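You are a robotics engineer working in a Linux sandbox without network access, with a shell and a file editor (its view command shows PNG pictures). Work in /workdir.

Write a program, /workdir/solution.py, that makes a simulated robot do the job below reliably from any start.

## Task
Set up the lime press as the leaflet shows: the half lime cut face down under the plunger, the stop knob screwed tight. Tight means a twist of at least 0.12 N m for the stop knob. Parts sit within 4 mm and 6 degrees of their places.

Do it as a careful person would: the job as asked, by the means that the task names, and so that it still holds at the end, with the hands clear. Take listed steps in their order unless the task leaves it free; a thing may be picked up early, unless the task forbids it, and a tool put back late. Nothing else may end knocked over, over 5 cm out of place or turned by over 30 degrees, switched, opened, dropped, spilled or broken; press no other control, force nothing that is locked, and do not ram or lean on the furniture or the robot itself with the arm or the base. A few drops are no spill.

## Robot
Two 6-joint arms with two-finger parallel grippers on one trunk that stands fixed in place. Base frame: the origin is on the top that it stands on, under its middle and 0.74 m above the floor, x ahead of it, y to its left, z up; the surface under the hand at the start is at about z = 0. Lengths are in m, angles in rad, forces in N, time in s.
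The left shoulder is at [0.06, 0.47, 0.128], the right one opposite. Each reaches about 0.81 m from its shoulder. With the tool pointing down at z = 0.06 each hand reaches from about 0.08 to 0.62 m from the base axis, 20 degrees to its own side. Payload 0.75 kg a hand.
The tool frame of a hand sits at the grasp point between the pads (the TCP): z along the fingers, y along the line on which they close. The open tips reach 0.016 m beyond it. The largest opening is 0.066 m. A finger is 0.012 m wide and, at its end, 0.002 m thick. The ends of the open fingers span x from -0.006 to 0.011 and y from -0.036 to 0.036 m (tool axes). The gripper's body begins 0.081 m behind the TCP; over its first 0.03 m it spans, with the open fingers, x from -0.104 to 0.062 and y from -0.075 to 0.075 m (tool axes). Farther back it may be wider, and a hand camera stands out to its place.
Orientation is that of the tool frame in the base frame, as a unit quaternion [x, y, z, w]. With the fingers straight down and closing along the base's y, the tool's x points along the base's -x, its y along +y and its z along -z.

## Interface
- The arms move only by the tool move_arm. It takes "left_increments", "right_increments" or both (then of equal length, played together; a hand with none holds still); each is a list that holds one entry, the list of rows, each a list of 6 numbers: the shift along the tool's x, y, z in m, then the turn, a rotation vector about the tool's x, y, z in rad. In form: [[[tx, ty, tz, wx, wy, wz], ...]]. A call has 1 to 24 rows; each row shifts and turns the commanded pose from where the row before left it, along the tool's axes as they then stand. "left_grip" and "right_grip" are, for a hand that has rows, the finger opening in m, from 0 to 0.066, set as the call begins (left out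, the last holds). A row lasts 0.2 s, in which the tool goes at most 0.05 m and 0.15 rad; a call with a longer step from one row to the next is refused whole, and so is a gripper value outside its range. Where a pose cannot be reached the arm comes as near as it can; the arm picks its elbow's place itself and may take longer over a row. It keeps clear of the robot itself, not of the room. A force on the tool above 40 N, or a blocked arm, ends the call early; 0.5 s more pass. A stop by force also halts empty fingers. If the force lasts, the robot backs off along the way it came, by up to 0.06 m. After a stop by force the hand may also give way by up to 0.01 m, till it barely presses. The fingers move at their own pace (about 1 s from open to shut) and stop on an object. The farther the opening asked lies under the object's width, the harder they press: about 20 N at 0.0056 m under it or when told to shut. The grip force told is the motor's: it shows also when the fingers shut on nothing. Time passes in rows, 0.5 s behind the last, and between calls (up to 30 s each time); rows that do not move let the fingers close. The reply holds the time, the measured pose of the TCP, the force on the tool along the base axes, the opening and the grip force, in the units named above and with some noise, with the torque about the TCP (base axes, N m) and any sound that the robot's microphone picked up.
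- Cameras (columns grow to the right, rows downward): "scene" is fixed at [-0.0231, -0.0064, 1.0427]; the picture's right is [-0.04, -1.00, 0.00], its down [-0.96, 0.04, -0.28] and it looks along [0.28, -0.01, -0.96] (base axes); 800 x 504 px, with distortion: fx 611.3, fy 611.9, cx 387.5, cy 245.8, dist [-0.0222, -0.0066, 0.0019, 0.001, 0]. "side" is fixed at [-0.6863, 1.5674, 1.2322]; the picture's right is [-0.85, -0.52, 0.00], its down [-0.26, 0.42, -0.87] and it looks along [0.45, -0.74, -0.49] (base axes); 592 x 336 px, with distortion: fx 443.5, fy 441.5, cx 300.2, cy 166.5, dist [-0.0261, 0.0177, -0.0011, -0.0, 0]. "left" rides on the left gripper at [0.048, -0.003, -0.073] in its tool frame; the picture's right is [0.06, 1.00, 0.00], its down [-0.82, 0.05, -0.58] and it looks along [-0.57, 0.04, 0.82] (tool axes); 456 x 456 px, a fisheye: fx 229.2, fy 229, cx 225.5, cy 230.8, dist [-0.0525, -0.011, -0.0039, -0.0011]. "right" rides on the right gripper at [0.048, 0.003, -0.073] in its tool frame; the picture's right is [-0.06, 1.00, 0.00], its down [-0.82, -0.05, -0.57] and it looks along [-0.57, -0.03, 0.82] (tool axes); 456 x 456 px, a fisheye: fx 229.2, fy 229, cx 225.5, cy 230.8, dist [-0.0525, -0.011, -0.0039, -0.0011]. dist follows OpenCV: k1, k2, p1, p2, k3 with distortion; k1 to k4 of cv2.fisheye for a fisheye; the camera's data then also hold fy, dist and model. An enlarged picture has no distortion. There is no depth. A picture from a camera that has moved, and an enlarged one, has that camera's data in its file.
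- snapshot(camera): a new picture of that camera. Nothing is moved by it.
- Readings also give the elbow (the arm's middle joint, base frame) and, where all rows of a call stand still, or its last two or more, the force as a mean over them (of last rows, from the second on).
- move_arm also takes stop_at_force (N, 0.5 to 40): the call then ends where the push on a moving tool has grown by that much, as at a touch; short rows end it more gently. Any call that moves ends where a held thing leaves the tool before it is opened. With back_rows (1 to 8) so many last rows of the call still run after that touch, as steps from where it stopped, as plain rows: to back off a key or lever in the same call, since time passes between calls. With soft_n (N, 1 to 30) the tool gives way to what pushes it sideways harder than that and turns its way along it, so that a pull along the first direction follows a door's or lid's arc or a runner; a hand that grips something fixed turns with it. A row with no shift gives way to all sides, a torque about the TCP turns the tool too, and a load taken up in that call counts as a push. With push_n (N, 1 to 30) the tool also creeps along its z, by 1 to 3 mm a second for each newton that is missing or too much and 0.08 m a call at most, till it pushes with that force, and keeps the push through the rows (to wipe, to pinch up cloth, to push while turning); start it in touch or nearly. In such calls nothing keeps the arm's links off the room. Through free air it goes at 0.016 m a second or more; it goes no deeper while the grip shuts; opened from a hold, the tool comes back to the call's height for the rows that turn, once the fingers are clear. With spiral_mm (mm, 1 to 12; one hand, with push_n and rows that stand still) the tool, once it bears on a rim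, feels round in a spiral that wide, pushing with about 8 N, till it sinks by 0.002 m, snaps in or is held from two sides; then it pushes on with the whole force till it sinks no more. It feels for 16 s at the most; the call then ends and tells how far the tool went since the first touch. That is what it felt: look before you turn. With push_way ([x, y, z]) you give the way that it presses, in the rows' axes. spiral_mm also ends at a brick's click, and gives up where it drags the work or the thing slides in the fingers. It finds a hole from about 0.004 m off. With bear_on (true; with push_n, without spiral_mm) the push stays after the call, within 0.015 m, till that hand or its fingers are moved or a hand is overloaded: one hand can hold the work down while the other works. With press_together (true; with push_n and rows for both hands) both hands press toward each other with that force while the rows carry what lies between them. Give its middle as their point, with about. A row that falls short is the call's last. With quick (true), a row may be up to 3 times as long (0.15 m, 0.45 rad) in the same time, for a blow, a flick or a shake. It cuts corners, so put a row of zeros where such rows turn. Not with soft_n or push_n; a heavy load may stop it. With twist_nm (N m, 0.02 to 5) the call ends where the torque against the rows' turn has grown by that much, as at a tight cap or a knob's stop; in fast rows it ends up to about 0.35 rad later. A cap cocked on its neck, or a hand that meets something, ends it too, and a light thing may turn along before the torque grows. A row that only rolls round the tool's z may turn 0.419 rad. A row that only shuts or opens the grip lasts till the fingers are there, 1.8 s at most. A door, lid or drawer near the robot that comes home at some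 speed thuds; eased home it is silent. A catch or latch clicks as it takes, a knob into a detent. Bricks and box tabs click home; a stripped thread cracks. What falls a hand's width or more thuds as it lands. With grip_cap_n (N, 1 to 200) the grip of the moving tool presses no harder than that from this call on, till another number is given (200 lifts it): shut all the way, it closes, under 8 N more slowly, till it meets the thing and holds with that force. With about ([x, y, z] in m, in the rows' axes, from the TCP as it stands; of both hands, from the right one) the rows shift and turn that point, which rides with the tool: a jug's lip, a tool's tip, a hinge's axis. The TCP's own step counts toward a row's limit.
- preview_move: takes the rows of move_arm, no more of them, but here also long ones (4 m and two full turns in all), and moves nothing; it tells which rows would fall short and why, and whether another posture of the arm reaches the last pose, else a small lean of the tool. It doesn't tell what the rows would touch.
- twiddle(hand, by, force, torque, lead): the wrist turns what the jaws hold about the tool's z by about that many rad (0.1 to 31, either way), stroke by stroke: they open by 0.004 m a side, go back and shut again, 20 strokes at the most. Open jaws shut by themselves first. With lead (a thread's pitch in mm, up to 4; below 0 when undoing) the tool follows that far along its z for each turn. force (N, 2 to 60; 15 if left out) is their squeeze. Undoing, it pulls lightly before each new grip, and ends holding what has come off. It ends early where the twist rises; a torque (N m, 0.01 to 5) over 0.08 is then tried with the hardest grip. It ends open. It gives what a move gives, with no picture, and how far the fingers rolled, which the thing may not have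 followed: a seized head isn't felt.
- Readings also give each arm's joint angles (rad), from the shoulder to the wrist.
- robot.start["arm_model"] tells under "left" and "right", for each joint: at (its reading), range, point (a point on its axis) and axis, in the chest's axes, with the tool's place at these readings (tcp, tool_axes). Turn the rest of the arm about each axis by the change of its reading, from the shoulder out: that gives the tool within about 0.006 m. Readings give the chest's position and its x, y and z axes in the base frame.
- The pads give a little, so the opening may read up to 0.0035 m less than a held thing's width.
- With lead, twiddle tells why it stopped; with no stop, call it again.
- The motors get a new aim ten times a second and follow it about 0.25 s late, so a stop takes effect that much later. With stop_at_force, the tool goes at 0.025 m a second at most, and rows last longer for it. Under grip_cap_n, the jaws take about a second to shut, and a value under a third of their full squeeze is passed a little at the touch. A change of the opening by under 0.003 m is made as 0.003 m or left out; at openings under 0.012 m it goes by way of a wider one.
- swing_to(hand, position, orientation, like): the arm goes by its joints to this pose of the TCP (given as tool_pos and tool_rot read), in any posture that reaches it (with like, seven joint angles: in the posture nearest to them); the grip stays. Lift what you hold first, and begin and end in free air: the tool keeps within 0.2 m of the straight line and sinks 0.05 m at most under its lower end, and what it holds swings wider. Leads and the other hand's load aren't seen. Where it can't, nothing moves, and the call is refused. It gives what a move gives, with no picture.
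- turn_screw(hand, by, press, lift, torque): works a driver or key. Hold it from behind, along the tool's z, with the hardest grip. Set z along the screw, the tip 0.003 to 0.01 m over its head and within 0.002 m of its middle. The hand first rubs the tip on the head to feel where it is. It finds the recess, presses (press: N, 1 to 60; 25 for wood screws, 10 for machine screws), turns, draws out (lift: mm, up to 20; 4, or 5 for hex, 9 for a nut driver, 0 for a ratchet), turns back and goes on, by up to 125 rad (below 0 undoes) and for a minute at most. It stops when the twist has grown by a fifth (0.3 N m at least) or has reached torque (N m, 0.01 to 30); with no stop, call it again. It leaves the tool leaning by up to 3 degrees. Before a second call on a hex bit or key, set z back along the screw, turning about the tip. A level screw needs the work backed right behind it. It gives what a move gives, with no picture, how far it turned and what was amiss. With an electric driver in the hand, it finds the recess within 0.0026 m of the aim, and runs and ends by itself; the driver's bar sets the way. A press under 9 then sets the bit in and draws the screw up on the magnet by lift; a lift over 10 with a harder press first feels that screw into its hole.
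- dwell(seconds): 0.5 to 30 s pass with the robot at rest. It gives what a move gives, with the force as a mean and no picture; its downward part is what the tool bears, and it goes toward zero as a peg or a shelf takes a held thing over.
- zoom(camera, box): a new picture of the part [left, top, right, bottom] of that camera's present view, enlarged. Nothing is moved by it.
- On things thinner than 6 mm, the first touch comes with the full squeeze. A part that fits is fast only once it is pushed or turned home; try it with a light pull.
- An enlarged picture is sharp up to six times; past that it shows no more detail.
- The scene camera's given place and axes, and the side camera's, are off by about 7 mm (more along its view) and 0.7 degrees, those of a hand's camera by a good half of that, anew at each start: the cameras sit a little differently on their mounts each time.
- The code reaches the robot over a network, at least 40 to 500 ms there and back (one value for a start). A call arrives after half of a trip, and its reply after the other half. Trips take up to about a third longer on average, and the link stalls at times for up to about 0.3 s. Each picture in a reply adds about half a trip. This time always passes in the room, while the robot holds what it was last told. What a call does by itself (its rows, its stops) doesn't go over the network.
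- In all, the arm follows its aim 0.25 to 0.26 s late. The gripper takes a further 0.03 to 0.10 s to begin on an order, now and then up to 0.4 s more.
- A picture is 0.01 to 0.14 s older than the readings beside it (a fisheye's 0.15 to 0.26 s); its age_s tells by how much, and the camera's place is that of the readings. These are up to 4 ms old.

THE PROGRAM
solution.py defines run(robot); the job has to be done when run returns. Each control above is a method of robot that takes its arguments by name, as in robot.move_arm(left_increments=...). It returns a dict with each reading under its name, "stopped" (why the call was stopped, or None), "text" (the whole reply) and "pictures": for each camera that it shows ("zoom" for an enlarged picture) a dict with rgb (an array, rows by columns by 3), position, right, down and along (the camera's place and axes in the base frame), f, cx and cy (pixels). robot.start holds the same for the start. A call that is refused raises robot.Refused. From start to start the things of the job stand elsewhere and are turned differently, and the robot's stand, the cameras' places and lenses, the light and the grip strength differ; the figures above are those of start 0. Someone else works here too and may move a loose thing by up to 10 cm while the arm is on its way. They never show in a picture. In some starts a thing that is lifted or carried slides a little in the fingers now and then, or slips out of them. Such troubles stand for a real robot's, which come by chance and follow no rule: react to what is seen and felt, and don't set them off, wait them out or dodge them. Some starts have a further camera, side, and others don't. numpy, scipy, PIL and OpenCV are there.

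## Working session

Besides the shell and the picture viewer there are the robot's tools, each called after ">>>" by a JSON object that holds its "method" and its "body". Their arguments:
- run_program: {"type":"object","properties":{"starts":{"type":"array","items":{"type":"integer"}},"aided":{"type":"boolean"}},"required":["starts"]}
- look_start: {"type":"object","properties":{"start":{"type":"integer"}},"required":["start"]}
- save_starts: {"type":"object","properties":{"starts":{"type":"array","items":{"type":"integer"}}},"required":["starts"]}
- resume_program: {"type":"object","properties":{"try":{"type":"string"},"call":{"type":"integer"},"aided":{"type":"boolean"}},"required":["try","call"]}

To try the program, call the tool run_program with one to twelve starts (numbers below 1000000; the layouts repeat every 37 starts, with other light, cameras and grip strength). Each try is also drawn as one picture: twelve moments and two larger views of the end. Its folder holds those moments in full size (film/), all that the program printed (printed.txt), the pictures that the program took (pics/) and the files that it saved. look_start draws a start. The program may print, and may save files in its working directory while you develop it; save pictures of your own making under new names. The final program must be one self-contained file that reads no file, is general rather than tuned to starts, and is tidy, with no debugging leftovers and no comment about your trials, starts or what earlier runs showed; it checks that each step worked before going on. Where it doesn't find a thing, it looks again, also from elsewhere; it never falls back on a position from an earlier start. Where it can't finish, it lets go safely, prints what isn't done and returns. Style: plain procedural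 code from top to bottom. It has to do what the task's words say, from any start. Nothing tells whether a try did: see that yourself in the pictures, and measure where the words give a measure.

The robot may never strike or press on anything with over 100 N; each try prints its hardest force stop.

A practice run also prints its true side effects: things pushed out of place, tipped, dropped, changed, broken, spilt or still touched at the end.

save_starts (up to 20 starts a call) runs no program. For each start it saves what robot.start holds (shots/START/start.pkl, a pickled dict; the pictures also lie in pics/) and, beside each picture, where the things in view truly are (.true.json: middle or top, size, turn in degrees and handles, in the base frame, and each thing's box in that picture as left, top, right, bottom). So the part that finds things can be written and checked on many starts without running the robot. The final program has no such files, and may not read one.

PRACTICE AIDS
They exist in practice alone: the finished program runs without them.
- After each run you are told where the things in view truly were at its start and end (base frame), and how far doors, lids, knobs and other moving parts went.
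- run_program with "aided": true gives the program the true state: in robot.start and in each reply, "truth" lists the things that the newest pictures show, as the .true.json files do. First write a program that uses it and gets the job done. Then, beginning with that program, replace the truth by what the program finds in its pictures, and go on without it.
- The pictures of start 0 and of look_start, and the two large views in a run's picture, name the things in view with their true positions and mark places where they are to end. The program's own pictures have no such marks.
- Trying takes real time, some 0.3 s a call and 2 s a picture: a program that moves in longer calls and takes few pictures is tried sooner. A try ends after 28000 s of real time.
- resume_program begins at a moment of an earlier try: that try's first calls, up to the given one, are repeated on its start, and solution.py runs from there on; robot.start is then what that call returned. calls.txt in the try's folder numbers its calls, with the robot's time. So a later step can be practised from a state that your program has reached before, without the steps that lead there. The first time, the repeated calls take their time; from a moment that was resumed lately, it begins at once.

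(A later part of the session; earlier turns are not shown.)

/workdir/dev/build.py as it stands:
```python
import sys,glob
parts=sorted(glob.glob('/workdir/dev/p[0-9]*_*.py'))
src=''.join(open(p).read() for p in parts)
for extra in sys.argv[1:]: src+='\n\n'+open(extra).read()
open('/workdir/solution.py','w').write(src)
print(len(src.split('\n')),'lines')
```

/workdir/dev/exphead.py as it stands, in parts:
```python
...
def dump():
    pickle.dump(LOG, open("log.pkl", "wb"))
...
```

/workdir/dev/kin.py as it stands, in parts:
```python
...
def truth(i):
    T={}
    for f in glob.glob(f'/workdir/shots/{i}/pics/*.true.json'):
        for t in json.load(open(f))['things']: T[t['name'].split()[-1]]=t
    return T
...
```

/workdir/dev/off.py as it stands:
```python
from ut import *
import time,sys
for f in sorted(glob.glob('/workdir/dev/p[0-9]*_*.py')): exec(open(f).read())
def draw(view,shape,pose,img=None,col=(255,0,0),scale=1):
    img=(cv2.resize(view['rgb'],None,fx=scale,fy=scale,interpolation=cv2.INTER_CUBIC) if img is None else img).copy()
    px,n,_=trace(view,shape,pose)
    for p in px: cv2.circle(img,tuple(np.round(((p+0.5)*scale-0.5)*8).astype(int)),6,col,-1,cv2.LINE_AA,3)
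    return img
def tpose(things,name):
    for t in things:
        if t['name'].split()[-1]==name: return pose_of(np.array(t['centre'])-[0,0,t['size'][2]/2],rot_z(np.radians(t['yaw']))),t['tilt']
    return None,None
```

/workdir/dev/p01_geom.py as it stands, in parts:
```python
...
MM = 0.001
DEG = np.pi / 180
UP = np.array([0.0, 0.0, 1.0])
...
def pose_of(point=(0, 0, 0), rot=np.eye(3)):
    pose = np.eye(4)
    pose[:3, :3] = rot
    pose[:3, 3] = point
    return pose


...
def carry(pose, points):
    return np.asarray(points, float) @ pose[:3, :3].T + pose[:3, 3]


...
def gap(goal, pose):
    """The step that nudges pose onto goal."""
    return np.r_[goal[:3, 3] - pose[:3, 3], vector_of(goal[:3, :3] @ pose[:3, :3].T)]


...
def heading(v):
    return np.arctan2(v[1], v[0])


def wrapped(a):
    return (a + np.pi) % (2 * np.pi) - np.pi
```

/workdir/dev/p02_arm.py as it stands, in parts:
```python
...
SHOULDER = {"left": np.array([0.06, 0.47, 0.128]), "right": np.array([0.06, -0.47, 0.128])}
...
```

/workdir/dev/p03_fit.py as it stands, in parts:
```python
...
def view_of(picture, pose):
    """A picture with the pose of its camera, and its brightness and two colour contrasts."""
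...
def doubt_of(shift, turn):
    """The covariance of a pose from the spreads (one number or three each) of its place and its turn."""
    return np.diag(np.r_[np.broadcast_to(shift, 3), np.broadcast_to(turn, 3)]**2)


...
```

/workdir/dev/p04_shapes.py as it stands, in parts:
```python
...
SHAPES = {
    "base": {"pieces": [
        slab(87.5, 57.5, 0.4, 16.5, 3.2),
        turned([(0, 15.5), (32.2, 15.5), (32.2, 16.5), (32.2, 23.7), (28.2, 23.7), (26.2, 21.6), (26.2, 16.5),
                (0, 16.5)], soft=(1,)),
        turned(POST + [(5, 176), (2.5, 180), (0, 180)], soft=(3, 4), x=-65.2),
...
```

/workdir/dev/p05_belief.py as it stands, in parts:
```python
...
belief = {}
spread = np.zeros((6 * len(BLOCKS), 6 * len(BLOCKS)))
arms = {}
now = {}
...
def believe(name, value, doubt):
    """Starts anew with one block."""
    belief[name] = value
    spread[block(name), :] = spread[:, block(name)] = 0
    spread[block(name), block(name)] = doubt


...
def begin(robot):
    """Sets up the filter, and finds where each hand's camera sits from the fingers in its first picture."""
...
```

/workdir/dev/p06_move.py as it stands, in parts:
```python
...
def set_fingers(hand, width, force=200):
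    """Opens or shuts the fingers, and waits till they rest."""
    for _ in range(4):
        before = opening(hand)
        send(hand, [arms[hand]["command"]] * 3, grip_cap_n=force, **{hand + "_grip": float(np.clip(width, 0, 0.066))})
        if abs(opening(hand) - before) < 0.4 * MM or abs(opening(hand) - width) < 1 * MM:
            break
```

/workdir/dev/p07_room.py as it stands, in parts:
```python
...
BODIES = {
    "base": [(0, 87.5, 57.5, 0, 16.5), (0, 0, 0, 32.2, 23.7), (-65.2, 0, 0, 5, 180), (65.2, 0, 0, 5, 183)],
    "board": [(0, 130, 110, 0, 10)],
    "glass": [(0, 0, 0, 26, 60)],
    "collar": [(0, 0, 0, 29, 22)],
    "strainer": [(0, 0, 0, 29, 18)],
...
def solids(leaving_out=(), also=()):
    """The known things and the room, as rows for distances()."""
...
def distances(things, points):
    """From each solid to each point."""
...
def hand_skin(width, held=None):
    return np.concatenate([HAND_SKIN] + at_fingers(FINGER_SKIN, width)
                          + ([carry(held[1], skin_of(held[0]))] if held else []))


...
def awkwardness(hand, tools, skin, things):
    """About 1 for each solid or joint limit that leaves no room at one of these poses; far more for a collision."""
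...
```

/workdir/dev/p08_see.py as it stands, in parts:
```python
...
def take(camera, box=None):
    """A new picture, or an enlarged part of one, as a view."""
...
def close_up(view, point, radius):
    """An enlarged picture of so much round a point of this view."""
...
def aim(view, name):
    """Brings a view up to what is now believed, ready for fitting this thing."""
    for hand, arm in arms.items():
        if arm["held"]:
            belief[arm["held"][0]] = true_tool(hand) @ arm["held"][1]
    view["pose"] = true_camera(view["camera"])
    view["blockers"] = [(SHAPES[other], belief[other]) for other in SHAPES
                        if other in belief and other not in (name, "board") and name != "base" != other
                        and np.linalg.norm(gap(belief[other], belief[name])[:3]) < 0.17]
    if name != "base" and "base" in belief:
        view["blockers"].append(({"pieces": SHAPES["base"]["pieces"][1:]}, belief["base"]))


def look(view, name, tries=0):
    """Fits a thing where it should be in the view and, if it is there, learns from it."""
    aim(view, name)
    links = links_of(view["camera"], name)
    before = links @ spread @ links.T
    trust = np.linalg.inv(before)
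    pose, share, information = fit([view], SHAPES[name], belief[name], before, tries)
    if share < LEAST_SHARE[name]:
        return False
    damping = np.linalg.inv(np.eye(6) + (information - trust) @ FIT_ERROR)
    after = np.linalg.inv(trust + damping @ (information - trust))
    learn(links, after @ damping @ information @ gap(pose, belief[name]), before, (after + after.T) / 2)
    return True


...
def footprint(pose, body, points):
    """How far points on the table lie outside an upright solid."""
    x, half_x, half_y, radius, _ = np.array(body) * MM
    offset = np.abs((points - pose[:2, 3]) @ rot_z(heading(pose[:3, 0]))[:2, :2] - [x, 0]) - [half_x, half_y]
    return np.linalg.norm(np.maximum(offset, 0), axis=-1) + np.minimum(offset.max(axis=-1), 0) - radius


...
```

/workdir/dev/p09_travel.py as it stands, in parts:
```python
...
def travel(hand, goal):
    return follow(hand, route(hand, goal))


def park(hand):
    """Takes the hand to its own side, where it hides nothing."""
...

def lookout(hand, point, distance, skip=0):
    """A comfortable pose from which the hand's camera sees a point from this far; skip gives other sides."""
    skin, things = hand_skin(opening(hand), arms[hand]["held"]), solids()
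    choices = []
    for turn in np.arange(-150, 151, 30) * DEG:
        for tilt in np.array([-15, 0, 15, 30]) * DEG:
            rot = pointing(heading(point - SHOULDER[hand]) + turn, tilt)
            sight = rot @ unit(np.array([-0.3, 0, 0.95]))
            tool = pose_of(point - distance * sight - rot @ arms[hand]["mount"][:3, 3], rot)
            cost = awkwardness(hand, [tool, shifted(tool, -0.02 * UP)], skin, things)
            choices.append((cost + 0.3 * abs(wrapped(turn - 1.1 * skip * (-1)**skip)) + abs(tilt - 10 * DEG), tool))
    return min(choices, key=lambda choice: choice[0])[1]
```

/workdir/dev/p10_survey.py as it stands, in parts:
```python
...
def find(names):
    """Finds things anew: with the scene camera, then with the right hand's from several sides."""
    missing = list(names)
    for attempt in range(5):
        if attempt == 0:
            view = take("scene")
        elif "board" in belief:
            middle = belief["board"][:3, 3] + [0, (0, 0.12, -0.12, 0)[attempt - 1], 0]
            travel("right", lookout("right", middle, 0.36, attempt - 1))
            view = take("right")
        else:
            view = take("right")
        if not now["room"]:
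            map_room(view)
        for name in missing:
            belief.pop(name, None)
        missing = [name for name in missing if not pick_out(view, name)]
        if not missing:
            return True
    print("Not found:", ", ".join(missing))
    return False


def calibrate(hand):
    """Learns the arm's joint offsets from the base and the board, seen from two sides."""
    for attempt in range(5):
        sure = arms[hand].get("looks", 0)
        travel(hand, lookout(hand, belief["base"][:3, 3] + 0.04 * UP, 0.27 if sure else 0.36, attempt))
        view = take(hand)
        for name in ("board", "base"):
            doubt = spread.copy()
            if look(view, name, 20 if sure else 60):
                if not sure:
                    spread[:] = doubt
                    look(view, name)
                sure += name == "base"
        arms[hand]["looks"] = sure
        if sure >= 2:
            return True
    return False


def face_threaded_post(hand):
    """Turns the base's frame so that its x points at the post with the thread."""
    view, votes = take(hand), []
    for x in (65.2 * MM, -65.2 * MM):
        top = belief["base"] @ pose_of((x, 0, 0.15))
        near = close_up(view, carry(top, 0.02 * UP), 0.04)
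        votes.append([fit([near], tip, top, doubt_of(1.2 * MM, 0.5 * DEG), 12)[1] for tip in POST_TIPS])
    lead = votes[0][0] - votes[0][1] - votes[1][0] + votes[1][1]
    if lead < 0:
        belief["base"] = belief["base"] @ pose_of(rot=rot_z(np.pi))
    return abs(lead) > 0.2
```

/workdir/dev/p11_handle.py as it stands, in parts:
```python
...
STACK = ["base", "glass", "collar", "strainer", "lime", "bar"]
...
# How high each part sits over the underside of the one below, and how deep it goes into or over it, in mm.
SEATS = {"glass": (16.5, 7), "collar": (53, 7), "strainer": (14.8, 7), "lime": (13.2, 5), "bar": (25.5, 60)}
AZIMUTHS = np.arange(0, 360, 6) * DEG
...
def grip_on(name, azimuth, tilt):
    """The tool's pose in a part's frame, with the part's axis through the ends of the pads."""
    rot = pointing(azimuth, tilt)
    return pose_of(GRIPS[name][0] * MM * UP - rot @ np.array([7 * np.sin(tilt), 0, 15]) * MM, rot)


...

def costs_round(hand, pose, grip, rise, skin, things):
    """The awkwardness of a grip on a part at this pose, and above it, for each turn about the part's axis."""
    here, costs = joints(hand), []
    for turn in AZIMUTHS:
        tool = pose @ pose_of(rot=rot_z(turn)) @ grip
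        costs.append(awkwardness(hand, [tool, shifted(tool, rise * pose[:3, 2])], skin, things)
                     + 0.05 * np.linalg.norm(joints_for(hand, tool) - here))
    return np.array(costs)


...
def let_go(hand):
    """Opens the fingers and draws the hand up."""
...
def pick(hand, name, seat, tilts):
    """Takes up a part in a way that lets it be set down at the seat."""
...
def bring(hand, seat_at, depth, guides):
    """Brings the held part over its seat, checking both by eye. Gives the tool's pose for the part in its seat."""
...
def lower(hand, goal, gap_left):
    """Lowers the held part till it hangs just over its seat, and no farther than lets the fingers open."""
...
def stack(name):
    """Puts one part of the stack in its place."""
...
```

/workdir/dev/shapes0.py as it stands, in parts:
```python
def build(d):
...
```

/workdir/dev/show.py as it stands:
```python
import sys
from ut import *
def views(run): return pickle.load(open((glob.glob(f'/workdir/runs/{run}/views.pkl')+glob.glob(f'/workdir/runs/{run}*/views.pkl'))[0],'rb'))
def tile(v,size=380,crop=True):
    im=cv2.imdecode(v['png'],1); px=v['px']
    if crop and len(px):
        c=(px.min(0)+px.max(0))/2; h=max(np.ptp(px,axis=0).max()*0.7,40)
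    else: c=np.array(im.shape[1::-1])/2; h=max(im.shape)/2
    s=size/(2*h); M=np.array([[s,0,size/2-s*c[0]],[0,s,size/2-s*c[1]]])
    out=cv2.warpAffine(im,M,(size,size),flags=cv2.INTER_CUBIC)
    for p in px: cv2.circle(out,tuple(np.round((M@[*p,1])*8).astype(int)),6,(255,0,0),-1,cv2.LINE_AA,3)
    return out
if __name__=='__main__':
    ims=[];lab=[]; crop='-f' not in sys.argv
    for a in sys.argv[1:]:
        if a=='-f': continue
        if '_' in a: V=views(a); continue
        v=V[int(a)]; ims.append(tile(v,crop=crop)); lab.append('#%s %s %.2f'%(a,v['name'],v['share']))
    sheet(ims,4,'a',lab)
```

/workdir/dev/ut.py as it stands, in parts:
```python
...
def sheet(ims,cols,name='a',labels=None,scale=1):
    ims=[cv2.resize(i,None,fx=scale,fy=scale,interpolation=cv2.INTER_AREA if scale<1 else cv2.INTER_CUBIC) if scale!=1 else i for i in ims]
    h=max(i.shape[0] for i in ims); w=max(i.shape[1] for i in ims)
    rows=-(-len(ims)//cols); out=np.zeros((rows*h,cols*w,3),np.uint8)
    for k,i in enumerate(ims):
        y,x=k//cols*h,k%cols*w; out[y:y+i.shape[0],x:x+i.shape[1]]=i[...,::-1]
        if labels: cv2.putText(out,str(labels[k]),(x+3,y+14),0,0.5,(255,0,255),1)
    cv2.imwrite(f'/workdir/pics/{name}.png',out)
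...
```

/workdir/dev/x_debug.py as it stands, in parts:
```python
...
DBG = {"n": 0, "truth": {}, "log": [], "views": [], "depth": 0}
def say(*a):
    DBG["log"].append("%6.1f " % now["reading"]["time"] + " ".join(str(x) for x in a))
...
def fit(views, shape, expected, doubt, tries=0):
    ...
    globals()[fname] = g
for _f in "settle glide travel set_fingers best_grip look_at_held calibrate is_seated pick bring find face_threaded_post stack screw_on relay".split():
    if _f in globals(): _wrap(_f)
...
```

```bash
cd /workdir/dev; cat >> x_debug.py <<'E'
def checkpoint(tag):
    pickle.dump((DBG["n"] + DBG.get("base", 0), belief, spread, arms, now["room"]), open("cp_%s.pkl" % tag, "wb"))
    say("CHECKPOINT", tag, DBG["n"] + DBG.get("base", 0))
def restore(robot, blob):
    import base64
    n, b, s, a, room = pickle.loads(base64.b64decode(blob))
    belief.update(b); spread[:] = s; arms.update(a); DBG["base"] = n
    now.update(robot=robot, reading=robot.start if "time" in robot.start else robot.dwell(seconds=0.5), room=room)
E
cat > resume.py <<'E'
"""resume.py RUN TAG BODY.py : builds a solution that restores a checkpoint and runs BODY's later(robot)"""
import sys,glob,base64,pickle,os
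f=(glob.glob(f'/workdir/runs/{sys.argv[1]}/cp_{sys.argv[2]}.pkl')+glob.glob(f'/workdir/runs/{sys.argv[1]}*/cp_{sys.argv[2]}.pkl'))[0]
raw=open(f,'rb').read()
open('/tmp/r.py','w').write(open(sys.argv[3]).read()+'\ndef job(robot):\n    restore(robot, %r)\n    later(robot)\n'%base64.b64encode(raw))
os.system('python3 /workdir/dev/build.py /tmp/r.py /workdir/dev/x_debug.py'); print('try',f.split('/')[-2],'call',pickle.loads(raw)[0])
E
sed -i 's/"glass": (16.5, 7)/"glass": (17.5, 8)/' p11_handle.py
python3 - <<'E'
s=open('p10_survey.py').read()
old=s[s.index('def calibrate(hand):'):s.index('def face_threaded_post')]
new='''def calibrate(hand):
    """Learns the arm's joint offsets from the base and the board, seen from three sides."""
    sure = 0
    for side in (0, 1, -1, 0.4, -0.4):
        travel(hand, lookout(hand, belief["base"][:3, 3] + 0.06 * UP, 0.26 if sure else 0.34, side))
        view = take(hand)
        for name in ("board", "base"):
            doubt = spread.copy()
            if look(view, name, 20 if sure else 60):
                if not sure:
                    spread[:] = doubt
                    look(view, name)
                sure += name == "base"
        if sure == 3:
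            break
    return sure > 1


'''
s=s.replace(old,new).replace("lookout(\"right\", middle, 0.36, attempt - 1)","lookout(\"right\", middle, 0.36, (0, 0.5, -0.5, 1)[attempt - 1])")
open('p10_survey.py','w').write(s)
s=open('p09_travel.py').read()
s=s.replace('def lookout(hand, point, distance, skip=0):','def lookout(hand, point, distance, side):').replace('sees a point from this far; skip gives other sides."""','sees a point from this far, and from so far to one side."""')
s=s.replace("choices.append((cost + 0.3 * abs(wrapped(turn - 1.1 * skip * (-1)**skip)) + abs(tilt - 10 * DEG), tool))","choices.append((cost + 0.6 * abs(turn - side) + abs(tilt - 30 * DEG * abs(side)), tool))")
s=s.replace("np.arange(-150, 151, 30) * DEG","np.arange(-120, 121, 15) * DEG")
open('p09_travel.py','w').write(s)
E
cat > p12_knob.py <<'E'


# ---------------------------------------------------------------- the stop knob

def knob_seat():
    return belief["base"] @ pose_of((65.2 * MM, 0, 172 * MM))


def screwing_plan():
    """The hand that can best turn the knob on its post, and the least lean with which it reaches there."""
    skin, things, choices = hand_skin(40 * MM), solids(["knob"]), []
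    for hand in SHOULDER:
        for tilt in np.arange(0, 25, 3) * DEG:
            cost = costs_round(hand, knob_seat(), grip_on("knob", 0, tilt), 18 * MM, skin, things).min()
            choices.append((cost + 25 * tilt + 0.7 * (hand == "left"), hand, tilt))
    return min(choices)[1:]


def hand_over(tilt):
    """The right hand sets the knob down on a free spot that the left hand reaches."""
    skin, things, choices = hand_skin(48 * MM), solids(["knob"]), []
    for x in np.arange(0.1, 0.45, 0.025):
        for y in np.arange(-0.15, 0.15, 0.025):
            edge = footprint(belief["board"], BODIES["board"][0], np.array([x, y]))
            spot = pose_of((x, y, 10 * MM * (edge < 0)))
            if abs(edge) > 25 * MM and distances(things, spot[None, :3, 3] + 0.04 * UP).min() > 0.02:
                choices.append((sum(costs_round(hand, spot, grip_on("knob", 0, lean), 0.05, skin, things, 5).min()
                                    for hand, lean in (("left", tilt), ("right", 15 * DEG))), spot))
    spot = min(choices, key=lambda choice: choice[0])[1]
    if not pick("right", "knob", spot, np.arange(0, 31, 5) * DEG):
        return False
    goal = bring("right", lambda: spot, 5 * MM, ["base", "board"])
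    if goal is not None:
        lower("right", goal, 0)
    let_go("right")
    return goal is not None and look(take("right"), "knob", 20)
E
python3 - <<'E'
s=open('/workdir/dev/p11_handle.py').read()
s=s.replace("def costs_round(hand, pose, grip, rise, skin, things):","def costs_round(hand, pose, grip, rise, skin, things, step=1):").replace("    for turn in AZIMUTHS:\n        tool = pose","    for turn in AZIMUTHS[::step]:\n        tool = pose")
open('/workdir/dev/p11_handle.py','w').write(s)
E
cat > x_run.py <<'E'
def job(robot):
    begin(robot)
    for hand in SHOULDER:
        park(hand)
    if not find(["board", "base", "lime", "collar", "bar", "knob", "strainer", "glass"]):
        return
    print("calibrated", calibrate("right"), face_threaded_post("right"))
    for name in STACK[1:]:
        checkpoint(name)
        ok = stack(name)
        print("STACK", name, ok)
        if not ok: return
    checkpoint("knob")
    hand, tilt = screwing_plan()
    print(hand, tilt / DEG)
    if hand == "left":
        print(hand_over(tilt))
        park("right")
        print(calibrate("left"))
    print(pick(hand, "knob", knob_seat(), [tilt]))
    goal = bring(hand, knob_seat, 11 * MM, ["base"])
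    checkpoint("screw")
E
sed -i 's/screw_on relay/screw_on hand_over/' x_debug.py; python3 build.py x_run.py x_debug.py
```

```text
1331 lines
```

>>> {"method": "run_program", "body": {"starts": [0,4], "aided": true}}

```text
start 0: the program ran to its end; ended at 545 s after 294 calls; force stops 0; side effects: none; picture: runs/015_start0/film.png
truly, at the start (base frame, m): lime press base middle [0.293, 0.068, 0.092], turned -179.0 degrees; juice glass middle [0.244, -0.386, 0.03], turned 170.0 degrees; drip collar middle [0.202, -0.191, 0.012], turned 78.0 degrees; pip strainer middle [0.439, -0.089, 0.019], turned 27.0 degrees; half lime middle [0.314, -0.122, 0.023], turned 68.0 degrees; plunger bar middle [0.506, -0.23, 0.037], turned -37.0 degrees; stop knob middle [0.347, -0.209, 0.024], turned 38.0 degrees; press board middle [0.334, -0.208, 0.005], turned -91.0 degrees; lime press leaflet middle [0.607, 0.156, 0.133], turned -90.0 degrees
truly, at the end (base frame, m): lime press base middle [0.293, 0.068, 0.092], turned -179.0 degrees; juice glass middle [0.295, 0.067, 0.048], turned -27.0 degrees; drip collar middle [0.296, 0.067, 0.082], turned 170.0 degrees; pip strainer middle [0.296, 0.067, 0.095], turned -18.0 degrees; half lime middle [0.294, 0.068, 0.112], turned 135.0 degrees; plunger bar middle [0.293, 0.067, 0.157], turned 1.0 degrees; stop knob middle [0.343, -0.214, 0.024], turned 39.0 degrees; press board middle [0.33, -0.213, 0.005], turned -90.0 degrees; lime press leaflet middle [0.607, 0.156, 0.133], turned -90.0 degrees
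calibrated True True
STACK glass True
STACK collar True
STACK strainer True
STACK lime True
STACK bar True
left 0.0
False
True
line 1299, in g
    t0 = _time.process_time(); r = f(*a, **k)
                                   ~^^^^^^^^^
  File "solution.py", line 603, in glide
    return follow(hand, straight(hand, true_tool(hand), goal, pace), **options)
  File "solution.py", line 584, in follow
    through = send(hand, commands, **options)
  File "solution.py", line 566, in send
    now["reading"] = now["robot"].move_arm(**{hand + "_increments": [rows[first:first + 24]]}, **options)
                     ~~~~~~~~~~~~~~~~~~~~~^^^^^^^^^^^^^^^^^^^^^^^^^^^^^^^^^^^^^^^^^^^^^^^^^^^^^^^^^^^^^^^
  File "solution.py", line 1270, in go
    r = getattr(self.robot, call)(**kw)
           ~~~~~~~~~~~~^^
Refused: row 9 steps farther than a row can; nothing moved

start 4: the program ran to its end; ended at 387 s after 202 calls; force stops 0; side effects: press knob is still touched; picture: runs/015_start4/film.png
truly, at the start (base frame, m): lime press base middle [0.206, -0.048, 0.092], turned 21.0 degrees; juice glass middle [0.371, -0.179, 0.035], turned 64.0 degrees; drip collar middle [0.193, -0.325, 0.021], turned -162.0 degrees; pip strainer middle [0.259, -0.522, 0.009], turned 178.0 degrees; half lime middle [0.341, -0.417, 0.023], turned -91.0 degrees; plunger bar middle [0.449, -0.4, 0.036], turned -106.0 degrees; stop knob middle [0.318, -0.329, 0.024], turned -112.0 degrees; press board middle [0.3, -0.339, 0.005], turned -87.0 degrees
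truly, at the end (base frame, m): lime press base middle [0.206, -0.048, 0.092], turned 21.0 degrees; juice glass middle [0.207, -0.048, 0.048], turned 158.0 degrees; drip collar middle [0.207, -0.047, 0.082], turned 159.0 degrees; pip strainer middle [0.207, -0.046, 0.095], turned -107.0 degrees; half lime middle [0.206, -0.046, 0.112], turned 14.0 degrees; plunger bar middle [0.206, -0.048, 0.157], turned -159.0 degrees; stop knob middle [0.265, -0.025, 0.209], turned -25.0 degrees; lime press leaflet middle [0.556, 0.018, 0.133], turned -91.0 degrees; press board middle [0.3, -0.339, 0.005], turned -87.0 degrees
calibrated True True
STACK glass True
STACK collar True
STACK strainer True
STACK lime True
STACK bar True
right 0.0
True
```

```bash
cd /workdir/runs/015_start0; sed -n '/CHECKPOINT knob/,$p' debug.txt | cut -c1-170 | head -70; grep -n STOP debug.txt
```

```text
 439.5 CHECKPOINT knob 263
 439.5 c263 best_grip right knob  cost 1.41 tilt 0 az -30 
 451.8 c265 travel right True miss [-2.6 -2.5 -4.6] [-0.6  0.2 -0.3] at [ 333.4 -196.3  127.4] F [1.2, 0.3, 3.6] 
 451.8 #111 c266 fit right knob share 0.34 n 25 step [-0.2  0.4  0. ] [ 0.   0.2 -0. ] | vs truth [ 1.9  6.2 -1.5] tilt 10.0/0.0
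 451.8 c266 pick right knob False  
 451.8 c266 hand_over False  (4s)
 460.5 c268 travel right True miss [-0.1  3.1 -0. ] [0.1 0.1 0.4] at [ 300.1 -433.1  380. ] F [0.7, 0.4, -4.6] 
 466.1 c270 travel left True miss [0.4 5.8 3. ] [-1.5 -0.1 -0.1] at [256.8 119.5 317.4] F [-3.8, 8.6, -6.8] 
 466.1 #112 c271 fit left board share 0.95 n 100 step [ 39.1   7.4 -12.2] [ 1.7 -3.3  2.9] | vs truth [ 41.4  14.4 -12.3] tilt 3.7/0.0
 466.1 #113 c271 fit left board share 0.97 n 100 step [-0.3 -3.  -0.9] [ 0.  -0.2 -0.1] | vs truth [ 2.6  3.7 -0.9] tilt 0.2/0.0
 466.1 #114 c271 fit left base share 0.57 n 310 step [6.2 4.1 3.3] [ 0.2 -0.2 -1.2] | vs truth [1.5 5.4 2.8] tilt 0.3/0.0
 476.2 c273 travel left True miss [ 1.3 -0.1  3.2] [-0.2  0.   0.3] at [127.9 163.4 250.7] F [-0.7, -5.8, 3.3] 
 476.2 #115 c274 fit left board share 0.91 n 59 step [5.5 2.3 2.6] [-0.   0.2  0.6] | vs truth [8.4 9.  2.6] tilt 0.2/0.0
 476.2 #116 c274 fit left board share 0.84 n 59 step [1.1 0.2 0.1] [-0.   0.1  0.2] | vs truth [4.6 6.1 0.1] tilt 0.1/0.0
 476.2 #117 c274 fit left base share 0.57 n 353 step [11.6  0.9 -0.3] [ 0.7 -0.8 -1.7] | vs truth [ 7.6  0.6 -0.8] tilt 1.0/0.0
 491.5 c277 travel left True miss [-2.9  0.3  2.4] [-0.4 -0.  -0. ] at [386.5 228.3 251.5] F [-6.8, 3.5, -4.6] 
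 491.5 #118 c278 fit left board share 0.73 n 62 step [-3.9  0.1 -2.6] [ 0.4  0.1 -0.2] | vs truth [-0.2  5.6 -2.6] tilt 0.4/0.0
 491.5 #119 c278 fit left board share 0.74 n 62 step [-0.8 -0.6 -0.7] [ 0.1  0.  -0. ] | vs truth [ 3.2  4.5 -0.8] tilt 0.1/0.0
 491.5 #120 c278 fit left base share 0.66 n 356 step [ 4.1  0.7 -1.5] [-0.2 -0.5 -0.7] | vs truth [ 1.6  1.3 -2. ] tilt 0.5/0.0
 491.5 #121 c278 fit left base share 0.66 n 354 step [ 0.  -0.4 -0.9] [-0.  -0.1 -0.1] | vs truth [-0.5 -0.7 -1.4] tilt 0.1/0.0
 502.9 c280 travel left True miss [1.8 0.3 0.6] [-0.2 -0.   0.6] at [231.  128.  227.1] F [3.4, -7.2, 1.9] 
 502.9 #122 c281 fit left board share 0.71 n 63 step [ 0.8  0.7 -0.8] [ 0.1 -0.   0.1] | vs truth [ 5.9  4.8 -0.8] tilt 0.1/0.0
 502.9 #123 c281 fit left base share 0.63 n 422 step [5.3 2.9 0.5] [ 0.2 -0.4 -0.4] | vs truth [ 4.6  2.  -0. ] tilt 0.4/0.0
 509.6 c282 travel left True miss [-1.9 -0.6 -0.2] [-0.3  0.1 -0.5] at [297.8 152.2 227.9] F [-5.3, 5.7, -3.1] 
 509.6 #124 c283 fit left board share 0.80 n 107 step [-0.4 -0.8  0.8] [-0.1  0.1  0.1] | vs truth [5.9 1.4 0.8] tilt 0.1/0.0
 509.6 #125 c283 fit left base share 0.65 n 398 step [0.7 0.7 0. ] [-0.  -0.1 -0.1] | vs truth [ 3.4 -1.2 -0.5] tilt 0.1/0.0
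 509.6 c283 calibrate left True offsets [ 2.  -0.7  0.  -4.4  0.4  2.9] (8s)
 509.6 c283 best_grip left knob  cost 1000000.49 tilt 0 az -108 
 521.5 c285 travel left True miss [  40.8 -104.    26. ] [ 0.2 -0.3  0.1] at [ 302.1 -104.6   42.7] F [-2.5, 7.5, 0.4] 
 521.5 #126 c286 fit left knob share 0.75 n 21 step [ 0.6 -0.6  3. ] [ 1.1  3.2 -0.1] | vs truth [7.3 0.2 1.6] tilt 6.8/0.0
 521.5 c286 best_grip left knob  cost 1000000.43 tilt 0 az -109 
 530.2 c288 travel left True miss [  47.4 -113.4   15.7] [ 1.2  0.2 -0.3] at [299.  -96.9  55.2] F [1.4, -3.0, 2.2] 
 530.2 #127 c289 fit left knob share 0.84 n 18 step [-0.3  0.3 -1.1] [0.5 1.7 0. ] | vs truth [ 6.9  0.4 -0.8] tilt 5.2/0.0
 532.1 c290 set_fingers left  48.0 -> 48.0 F 0.0 
 536.1 c291 glide left True miss [  50.  -122.8   34.3] [-0.3 -0.2 -0.3] at [298.  -87.8  35.7] F [3.3, -10.9, 1.4] 
 540.5 c292 glide left True miss [  57.9 -133.5   19.1] [ 0.8 -0.2 -1. ] at [290.  -77.1  50.9] F [6.4, -17.3, -1.8] 
 545.1 c293 glide left True miss [  75.4 -182.6   29.8] [ 1.5  0.  -2.4] at [272.5 -28.1  40.2] F [1.0, -1.2, -0.3] 
 545.1 REFUSED move_arm row 9 steps farther than a row can; nothing moved
```

```bash
cd /workdir/dev; python3 - <<'E'
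from show import *
V=views('015_start0'); last=None
for k,v in enumerate(V):
    t=v['truth'].get('board')
    if t and t['centre']!=last: last=t['centre']; print(k,v['name'],v['reading']['time'],t['centre'],t['yaw'])
E
cd /workdir/runs/015_start0; sed -n '/CHECKPOINT lime/,/pick right lime/p' debug.txt | cut -c1-150; cd /workdir/dev; python3 show.py 015_start0 5 111 126 127
```

```text
0 board 11.0 [0.334, -0.208, 0.005] -91.0
63 lime 290.4 [0.331, -0.213, 0.005] -90.0
 258.7 CHECKPOINT lime 140
 258.7 c140 best_grip right lime  cost 4.19 tilt 10 az -36 
 267.9 c142 travel right True miss [-2.3 -2.8 -3.5] [-0.2  0.4 -0.4] at [ 316.5 -119.3  119.8] F [5.4, 9.5, 1.2] 
 267.9 #60 c143 fit right lime share 0.95 n 41 step [-0.  -1.5 -1.3] [-0.3 -0.4 -0. ] | vs truth [-1.4 -0.6 -5.1] tilt 1.4/0.0
 267.9 c143 best_grip right lime  cost 4.85 tilt 10 az -36 
 271.8 c144 travel right True miss [ 0.4  0.4 -2.2] [-0.1 -0.   0.2] at [ 312.  -122.1   62.3] F [1.5, 0.6, 3.6] 
 271.8 #61 c145 fit right lime share 0.93 n 65 step [-0.7  0.1  1.7] [-0.4  0.   0. ] | vs truth [-2.   0.3 -3.3] tilt 1.3/0.0
 273.5 c146 set_fingers right  65.0 -> 66.0 F 0.1 
 273.5 c146 settle right True miss [-0.1  1.  -0.1] [-0.5 -0.   0.2] at [ 311.9 -122.3   61.7] F [-0.1, 0.8, 3.6] 
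 273.5 #62 c147 fit right lime share 0.92 n 65 step [-0.1  0.   0.2] [-0.4 -0.3  0. ] | vs truth [-2.1  0.4 -3.2] tilt 0.9/0.0
 275.7 c148 glide right True miss [0.  0.9 1.9] [-0.2 -0.3 -0.2] at [ 311.  -121.7   29.8] F [-0.7, -0.3, 2.5] 
 276.9 c149 glide right True miss [-0.5  0.2 -0.8] [0.  0.1 0.1] at [ 311.5 -121.    27.5] F [-4.9, -7.2, 4.5] 
 277.9 c150 glide right True miss [-0.7 -0.2 -0.7] [-0.   0.3  0. ] at [ 311.6 -120.6   27.4] F [-1.7, -3.2, 6.3] 
 278.9 c151 glide right True miss [-0.6 -0.1 -0.6] [-0.1  0.1  0.1] at [ 311.5 -120.7   27.4] F [-1.2, -2.6, 7.6] 
 279.9 c152 glide right True miss [-0.6 -0.1 -0.6] [-0.1  0.1  0.2] at [ 311.5 -120.8   27.4] F [-0.2, -2.6, 6.7] 
 280.9 c153 glide right True miss [-0.6 -0.2 -0.6] [-0.1  0.1  0.1] at [ 311.5 -120.6   27.4] F [-1.3, -3.2, 8.6] 
 281.9 c154 glide right True miss [-0.7 -0.2 -0.6] [-0.1  0.1  0.1] at [ 311.6 -120.6   27.4] F [0.0, -2.3, 9.9] 
 283.0 c155 glide right True miss [-0.6 -0.2 -0.7] [0.  0.1 0.1] at [ 311.5 -120.7   27.5] F [-1.4, -2.2, 10.3] 
 283.0 c155 settle right False miss [-0.6 -0.2 -0.7] [0.  0.1 0.1] at [ 311.5 -120.7   27.5] F [-1.4, -2.2, 10.3] 
 288.0 c157 set_fingers right  0.0 -> 42.9 F 2.5 
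 290.4 c158 glide right True miss [2.  1.8 4.6] [ 0.7 -0.5 -0.6] at [ 310.1 -122.5   57.9] F [0.1, 1.1, -5.1] 
 290.4 #63 c159 fit right lime share 0.91 n 61 step [ 0.3 -0.5  1. ] [-0.7 -1.1  0. ] | vs truth [-1.1  0.5 -1.8] tilt 1.4/1.0
 290.4 c159 look_at_held right True tip in part [ 1.1 -0.4  4.4] tilt 8.8 roll -0.1 
 290.4 c159 pick right lime True  (4s)
```

View /workdir/pics/a.png

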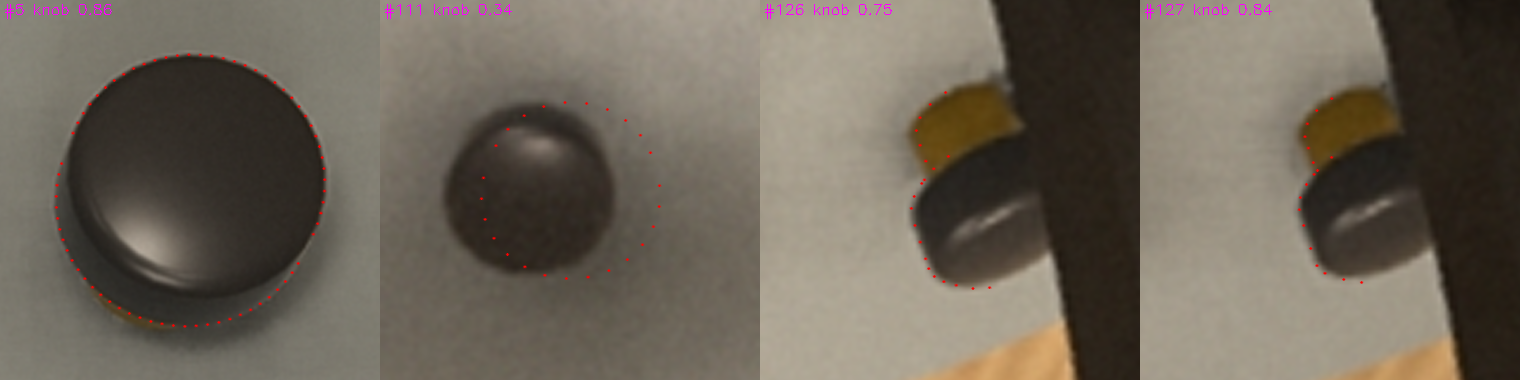

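```bash
cd /workdir/dev; cat > scale.py <<'E'
from off import *
from show import views
def revive(v):
    w=view_of(dict(v,rgb=cv2.imdecode(v['png'],1)),v['pose']); w['open']=cv2.imdecode(v['mask'],0); return w
def restore_view(v):
    w=revive(v); belief.clear(); belief.update(v['belief']); n=v['name']
    w['blockers']=[(SHAPES[o],belief[o]) for o in SHAPES if o in belief and o not in (n,'board','base') and np.linalg.norm(gap(belief[o],belief[n])[:3])<0.17]
    if n!='base': w['blockers'].append(({'pieces':SHAPES['base']['pieces'][1:]},belief['base']))
    return w
if __name__=='__main__':
  R={}
  for run in sys.argv[1:]:
    for k,v in enumerate(views(run)):
        n=v['name']
        if n not in SHAPES or v['camera']=='scene' or k<16 or v['share']<0.55 or n not in v['truth']: continue
        w=restore_view(v); t=v['truth'][n]
        pose,share,_=fit([w],SHAPES[n],v['found'],doubt_of(8*MM,3*DEG))
        c=carry(pose,[0,0,t['size'][2]/2]); d=c-v['pose'][:3,3]
        held=any(h and h[0]==n for h in v['held'].values())
        R.setdefault((n,held),[]).append((-d[2]/MM,np.degrees(np.arccos(-d[2]/np.linalg.norm(d))),(c[2]-t['centre'][2])/MM,share))
  for key,r in sorted(R.items()):
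    r=np.array(r); print(key,len(r),'dz %.2f +- %.2f  pct %.2f'%(r[:,2].mean(),r[:,2].std(),100*(r[:,2]*r[:,0]).sum()/(r[:,0]**2).sum()), '' if key[0] in('base','board') else ' '.join('%.0f/%.0f°:%.1f'%tuple(x[:3]) for x in r[::max(1,len(r)//7)]))
E
python3 scale.py 014_start0 015_start0 015_start4
```

```text
('bar', False) 13 dz -2.25 +- 1.97  pct -1.72 188/15°:-6.5 126/27°:-4.0 109/32°:-2.6 110/35°:-0.3 212/12°:-3.8 165/27°:-4.9 105/37°:-2.3 104/37°:-2.1 110/36°:0.2 192/21°:-1.1 122/34°:-0.7 121/34°:-0.3 128/30°:-1.0
('bar', True) 13 dz 0.05 +- 1.40  pct 0.00 75/43°:-3.4 70/47°:0.7 70/47°:0.6 70/48°:0.5 71/48°:-2.2 70/48°:1.0 70/48°:1.3 70/48°:0.9 70/48°:1.3 70/48°:1.3 87/42°:-1.0 91/38°:-0.5 91/38°:0.1
('base', False) 50 dz -0.39 +- 1.10  pct -0.45 
('board', False) 8 dz -1.80 +- 4.39  pct -0.72 
('collar', False) 31 dz 0.89 +- 1.40  pct 0.87 124/40°:-0.5 113/26°:1.6 119/24°:2.2 111/24°:2.7 65/54°:-0.6 105/26°:2.4 68/56°:-0.2 118/27°:-1.1
('collar', True) 10 dz 0.12 +- 0.86  pct 0.28 27/73°:0.5 34/69°:-0.1 34/69°:-1.2 27/73°:1.3 34/69°:1.2 34/69°:-0.4 34/69°:-1.3 34/71°:0.6 34/71°:0.8 34/71°:-0.3
('glass', False) 25 dz 0.33 +- 1.43  pct 0.49 140/33°:1.1 82/47°:-0.4 135/21°:5.0 84/46°:0.3 89/45°:-0.8 148/19°:2.2 86/48°:0.2 89/49°:-1.3 149/20°:1.7
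('glass', True) 11 dz 0.78 +- 1.41  pct 1.61 47/63°:1.4 48/62°:1.0 47/62°:-0.6 47/62°:-0.0 48/61°:3.5 48/61°:3.5 47/62°:-0.4 53/62°:-0.2 49/64°:0.8 48/64°:0.2 49/64°:-0.5
('knob', False) 5 dz -3.14 +- 2.45  pct -2.85 79/64°:0.9 94/61°:-1.5 178/24°:-4.8 122/30°:-5.4 120/30°:-4.9
('knob', True) 3 dz -5.52 +- 0.68  pct -6.17 83/38°:-4.6 93/30°:-5.9 94/28°:-6.1
('lime', False) 19 dz -2.86 +- 1.73  pct -1.84 170/17°:-6.9 106/27°:-3.0 192/23°:-4.0 181/23°:-2.8 107/26°:-2.9 118/27°:-1.0 185/24°:-1.5 179/18°:-5.3 120/24°:-2.8 202/20°:-1.1
('lime', True) 14 dz -0.55 +- 0.99  pct -0.77 71/37°:-2.3 72/36°:1.1 73/34°:0.3 71/38°:-1.8 73/36°:-0.1 73/36°:-0.7 86/30°:-1.4
('strainer', False) 33 dz -0.95 +- 1.72  pct -0.70 177/18°:-3.1 107/26°:1.1 100/26°:0.5 176/18°:-2.5 106/28°:1.0 207/22°:1.8 199/22°:-0.3 127/25°:-0.1 219/18°:0.1
('strainer', True) 11 dz -0.75 +- 0.98  pct -0.92 80/36°:-2.3 80/35°:-0.2 79/36°:-0.4 79/36°:-0.9 79/36°:-0.9 81/35°:-1.7 82/34°:1.1 81/35°:0.6 92/33°:-1.2 92/32°:-1.8 92/33°:-0.5
```

```bash
cd /workdir/runs/015_start4; sed -n '/CHECKPOINT knob/,$p' debug.txt | grep -E "fit|set_fingers|held|CHECK" | cut -c1-150; cd /workdir/dev; python3 -c "
from kin import truth
for i in (0,4,9): print([(n,t['size']) for n,t in truth(i).items() if n in ('knob','lime','bar')])
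from show import *
V=views('015_start4'); ks=[k for k,v in enumerate(V) if v['name']=='knob']; print(ks)
sheet([tile(V[k]) for k in (ks[0],ks[2],ks[-3],ks[-1])],4,'a')
"
```

```text
 345.7 CHECKPOINT knob 180
 356.2 #86 c183 fit right knob share 0.92 n 24 step [-0.6 -1.1 -1.5] [ 0.2 -0.   0. ] | vs truth [ 1.1 -1.7 -3.1] tilt 8.7/0.0
 359.5 #87 c185 fit right knob share 0.82 n 39 step [ 0.9 -0.8 -1.4] [ 0.4  0.2 -0. ] | vs truth [ 2.3 -2.4 -4.4] tilt 8.3/0.0
 361.2 c186 set_fingers right  48.0 -> 49.0 F 0.1 
 364.2 #88 c190 fit right knob share 0.80 n 39 step [ 0.2 -0.1 -0.2] [-0.2 -0.  -0. ] | vs truth [ 2.3 -2.4 -4.6] tilt 8.5/0.0
 371.7 c194 set_fingers right  0.0 -> 25.1 F 11.9 
 374.1 #89 c196 fit right knob share 0.82 n 32 step [ 0.9 -1.8  1.1] [-0.4 -0.1 -0. ] | vs truth [ 2.7 -3.2 -4.1] tilt 8.7/0.0
 374.1 c196 look_at_held right True tip in part [-0.9  1.9  9.8] tilt 0.1 roll 0.0 
 385.4 #90 c200 fit right knob share 0.85 n 30 step [ 0.7  0.3 -0.3] [ 0.6 -1.6  0. ] | vs truth [ 0.3  1.1 -5.4] tilt 1.4/9.0
 385.4 c200 look_at_held right True tip in part [-1.1  2.3 10.1] tilt 1.8 roll 0.1 
 385.4 #91 c200 fit right base share 0.45 n 296 step [ 0.3 -2.2  0.3] [-0.2  0.1  0. ] | vs truth [-1.9 -1.7 -0.2] tilt 0.2/0.0
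 387.1 #92 c202 fit right knob share 0.90 n 30 step [ 0.3  0.1 -0.1] [ 0.3 -0.8  0. ] | vs truth [ 0.2  0.7 -5.9] tilt 1.1/11.0
 387.1 c202 look_at_held right True tip in part [-1.2  2.5 10.3] tilt 2.7 roll 0.0 
 387.1 #93 c202 fit right base share 0.46 n 299 step [-0.2 -2.4 -0.1] [-0.2  0.1  0. ] | vs truth [-2.5 -1.9 -0.6] tilt 0.2/0.0
 387.1 CHECKPOINT screw 202
[('lime', [0.045, 0.045, 0.025]), ('bar', [0.154, 0.044, 0.064]), ('knob', [0.028, 0.028, 0.028])]
[('lime', [0.045, 0.045, 0.025]), ('bar', [0.154, 0.044, 0.064]), ('knob', [0.028, 0.028, 0.028])]
[('lime', [0.045, 0.045, 0.025]), ('bar', [0.154, 0.044, 0.064]), ('knob', [0.028, 0.028, 0.028])]
[5, 86, 87, 88, 89, 90, 92]
```

View /workdir/pics/a.png

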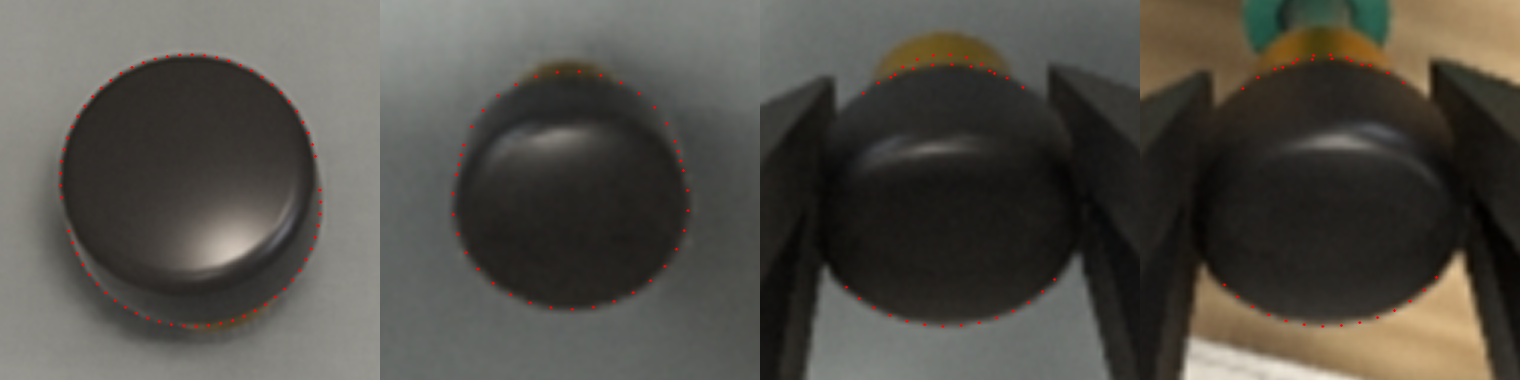

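```bash
cd /workdir/dev; python3 - <<'E'
s=open('p08_see.py').read()
old=s[s.index('    view["blockers"] = [(SHAPES[other]'):s.index('def look(view')]
new='''    view["blockers"] = [({"pieces": SHAPES["base"]["pieces"][1:]} if other == "base" else SHAPES[other], belief[other])
                        for other in SHAPES if other in belief and other not in (name, "board")
                        and np.linalg.norm(gap(belief[other], belief[name])[:3]) < 0.22]


'''
s=s.replace(old,new); open('p08_see.py','w').write(s)
E
cat > y.py <<'E'
def later(robot):
    hand="right"
    believe("knob", pose_of(belief["knob"][:3,3]*[1,1,0]+0.01*UP), doubt_of((3*MM,3*MM,0.1*MM),0.05*DEG))
    p=belief["knob"][:3,3]; az=heading(p-SHOULDER[hand])
    for tilt,h,turn in ((0,0.05,0),(0,0.035,1),(20,0.04,-0.5),(35,0.035,0.5),(45,0.035,1.2),(45,0.035,-1.2)):
        g=pose_of(p+h*UP)@grip_on("knob",az+turn,tilt*DEG)
        if awkwardness(hand,[g],hand_skin(0.066),solids())>20: continue
        travel(hand,g); set_fingers(hand,0.066)
        v=take(hand); look(v,"board",10)
        look(close_up(v,p+0.014*UP,0.03),"knob",20)
E
python3 resume.py 015_start4 knob y.py
```

```text
1321 lines
try 015_start4 call 180
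```

>>> {"method": "resume_program", "body": {"try": "015_start4", "call": 180, "aided": true}}

```text
start 4: the program ran to its end; ended at 429 s after 32 calls; force stops 0; side effects: none; picture: runs/016_start4/film.png
truly, at the start (base frame, m): lime press base middle [0.206, -0.048, 0.092], turned 21.0 degrees; juice glass middle [0.371, -0.179, 0.035], turned 64.0 degrees; drip collar middle [0.193, -0.325, 0.021], turned -162.0 degrees; pip strainer middle [0.259, -0.522, 0.009], turned 178.0 degrees; half lime middle [0.341, -0.417, 0.023], turned -91.0 degrees; plunger bar middle [0.449, -0.4, 0.036], turned -106.0 degrees; stop knob middle [0.318, -0.329, 0.024], turned -112.0 degrees; press board middle [0.3, -0.339, 0.005], turned -87.0 degrees
truly, at the end (base frame, m): lime press base middle [0.206, -0.048, 0.092], turned 21.0 degrees; juice glass middle [0.207, -0.048, 0.048], turned 158.0 degrees; drip collar middle [0.207, -0.047, 0.082], turned 159.0 degrees; pip strainer middle [0.207, -0.046, 0.095], turned -107.0 degrees; half lime middle [0.206, -0.046, 0.112], turned 14.0 degrees; plunger bar middle [0.206, -0.048, 0.157], turned -159.0 degrees; stop knob middle [0.318, -0.329, 0.024], turned -112.0 degrees; press board middle [0.3, -0.339, 0.005], turned -87.0 degrees; lime press leaflet middle [0.556, 0.018, 0.133], turned -91.0 degrees
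```

```bash
cd /workdir/runs/016_start4; cut -c1-150 debug.txt | grep -E "fit|STOP"; cd /workdir/dev; python3 -c "
from show import *
V=views('016_start4'); ks=[k for k,v in enumerate(V) if v['name']=='knob']; print(ks)
sheet([tile(V[k],420) for k in ks],3,'a',ks)
"
```

```text
 355.7 #0 c4 fit right board share 0.97 n 129 step [-0.1  1.3 -0.9] [0.1 0.  0.1] | vs truth [ 1.5 -1.  -0.9] tilt 0.1/0.0
 355.7 #1 c5 fit right knob share 0.64 n 87 step [-0.2  2.4 -1.2] [-0. -0.  0.] | vs truth [ 2.3 -0.2 -1.2] tilt 0.1/0.0
 365.4 #2 c9 fit right board share 0.98 n 135 step [ 0.9  0.6 -0.3] [ 0.1 -0.1  0.1] | vs truth [ 3.2 -1.9 -0.3] tilt 0.1/0.0
 365.4 #3 c10 fit right knob share 0.86 n 107 step [-1.   0.7 -0.8] [-0.   0.   0.1] | vs truth [ 1.5 -0.3 -0.9] tilt 0.0/0.0
 378.2 #4 c14 fit right board share 0.98 n 117 step [-0.6  0.4 -0.5] [ 0.   0.1 -0. ] | vs truth [ 2.2 -2.  -0.4] tilt 0.1/0.0
 378.2 #5 c15 fit right knob share 0.86 n 131 step [ 1.8 -0.2 -0.4] [-0.   0.1 -0. ] | vs truth [ 3.9 -1.  -0.5] tilt 0.1/0.0
 392.4 #6 c19 fit right board share 0.78 n 217 step [0.2 0.7 0.1] [-0.   0.1 -0.2] | vs truth [ 3.2 -1.4  0.1] tilt 0.1/0.0
 392.4 #7 c20 fit right knob share 0.81 n 144 step [ 0.3  1.3 -0.4] [-0.  -0.   0.1] | vs truth [ 3.   0.5 -0.4] tilt 0.0/0.0
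 403.1 #8 c24 fit right board share 0.66 n 251 step [ 0.1 -0.1 -0.1] [ 0.1 -0.2 -0.2] | vs truth [ 3.3 -2.2 -0. ] tilt 0.2/0.0
 403.1 #9 c25 fit right knob share 0.82 n 150 step [-0.6  1.3 -0.3] [ 0.1 -0.1  0. ] | vs truth [ 2.4  0.8 -0.3] tilt 0.1/0.0
 428.5 #10 c31 fit right board share 0.81 n 241 step [-0.4  1.3 -0.1] [ 0.2  0.1 -0.2] | vs truth [ 3.  -0.6 -0. ] tilt 0.3/0.0
 428.5 #11 c32 fit right knob share 0.75 n 148 step [ 1.3 -1.8 -0.4] [ 0.   0.2 -0.1] | vs truth [ 4.3 -2.  -0.4] tilt 0.2/0.0
[1, 3, 5, 7, 9, 11]
```

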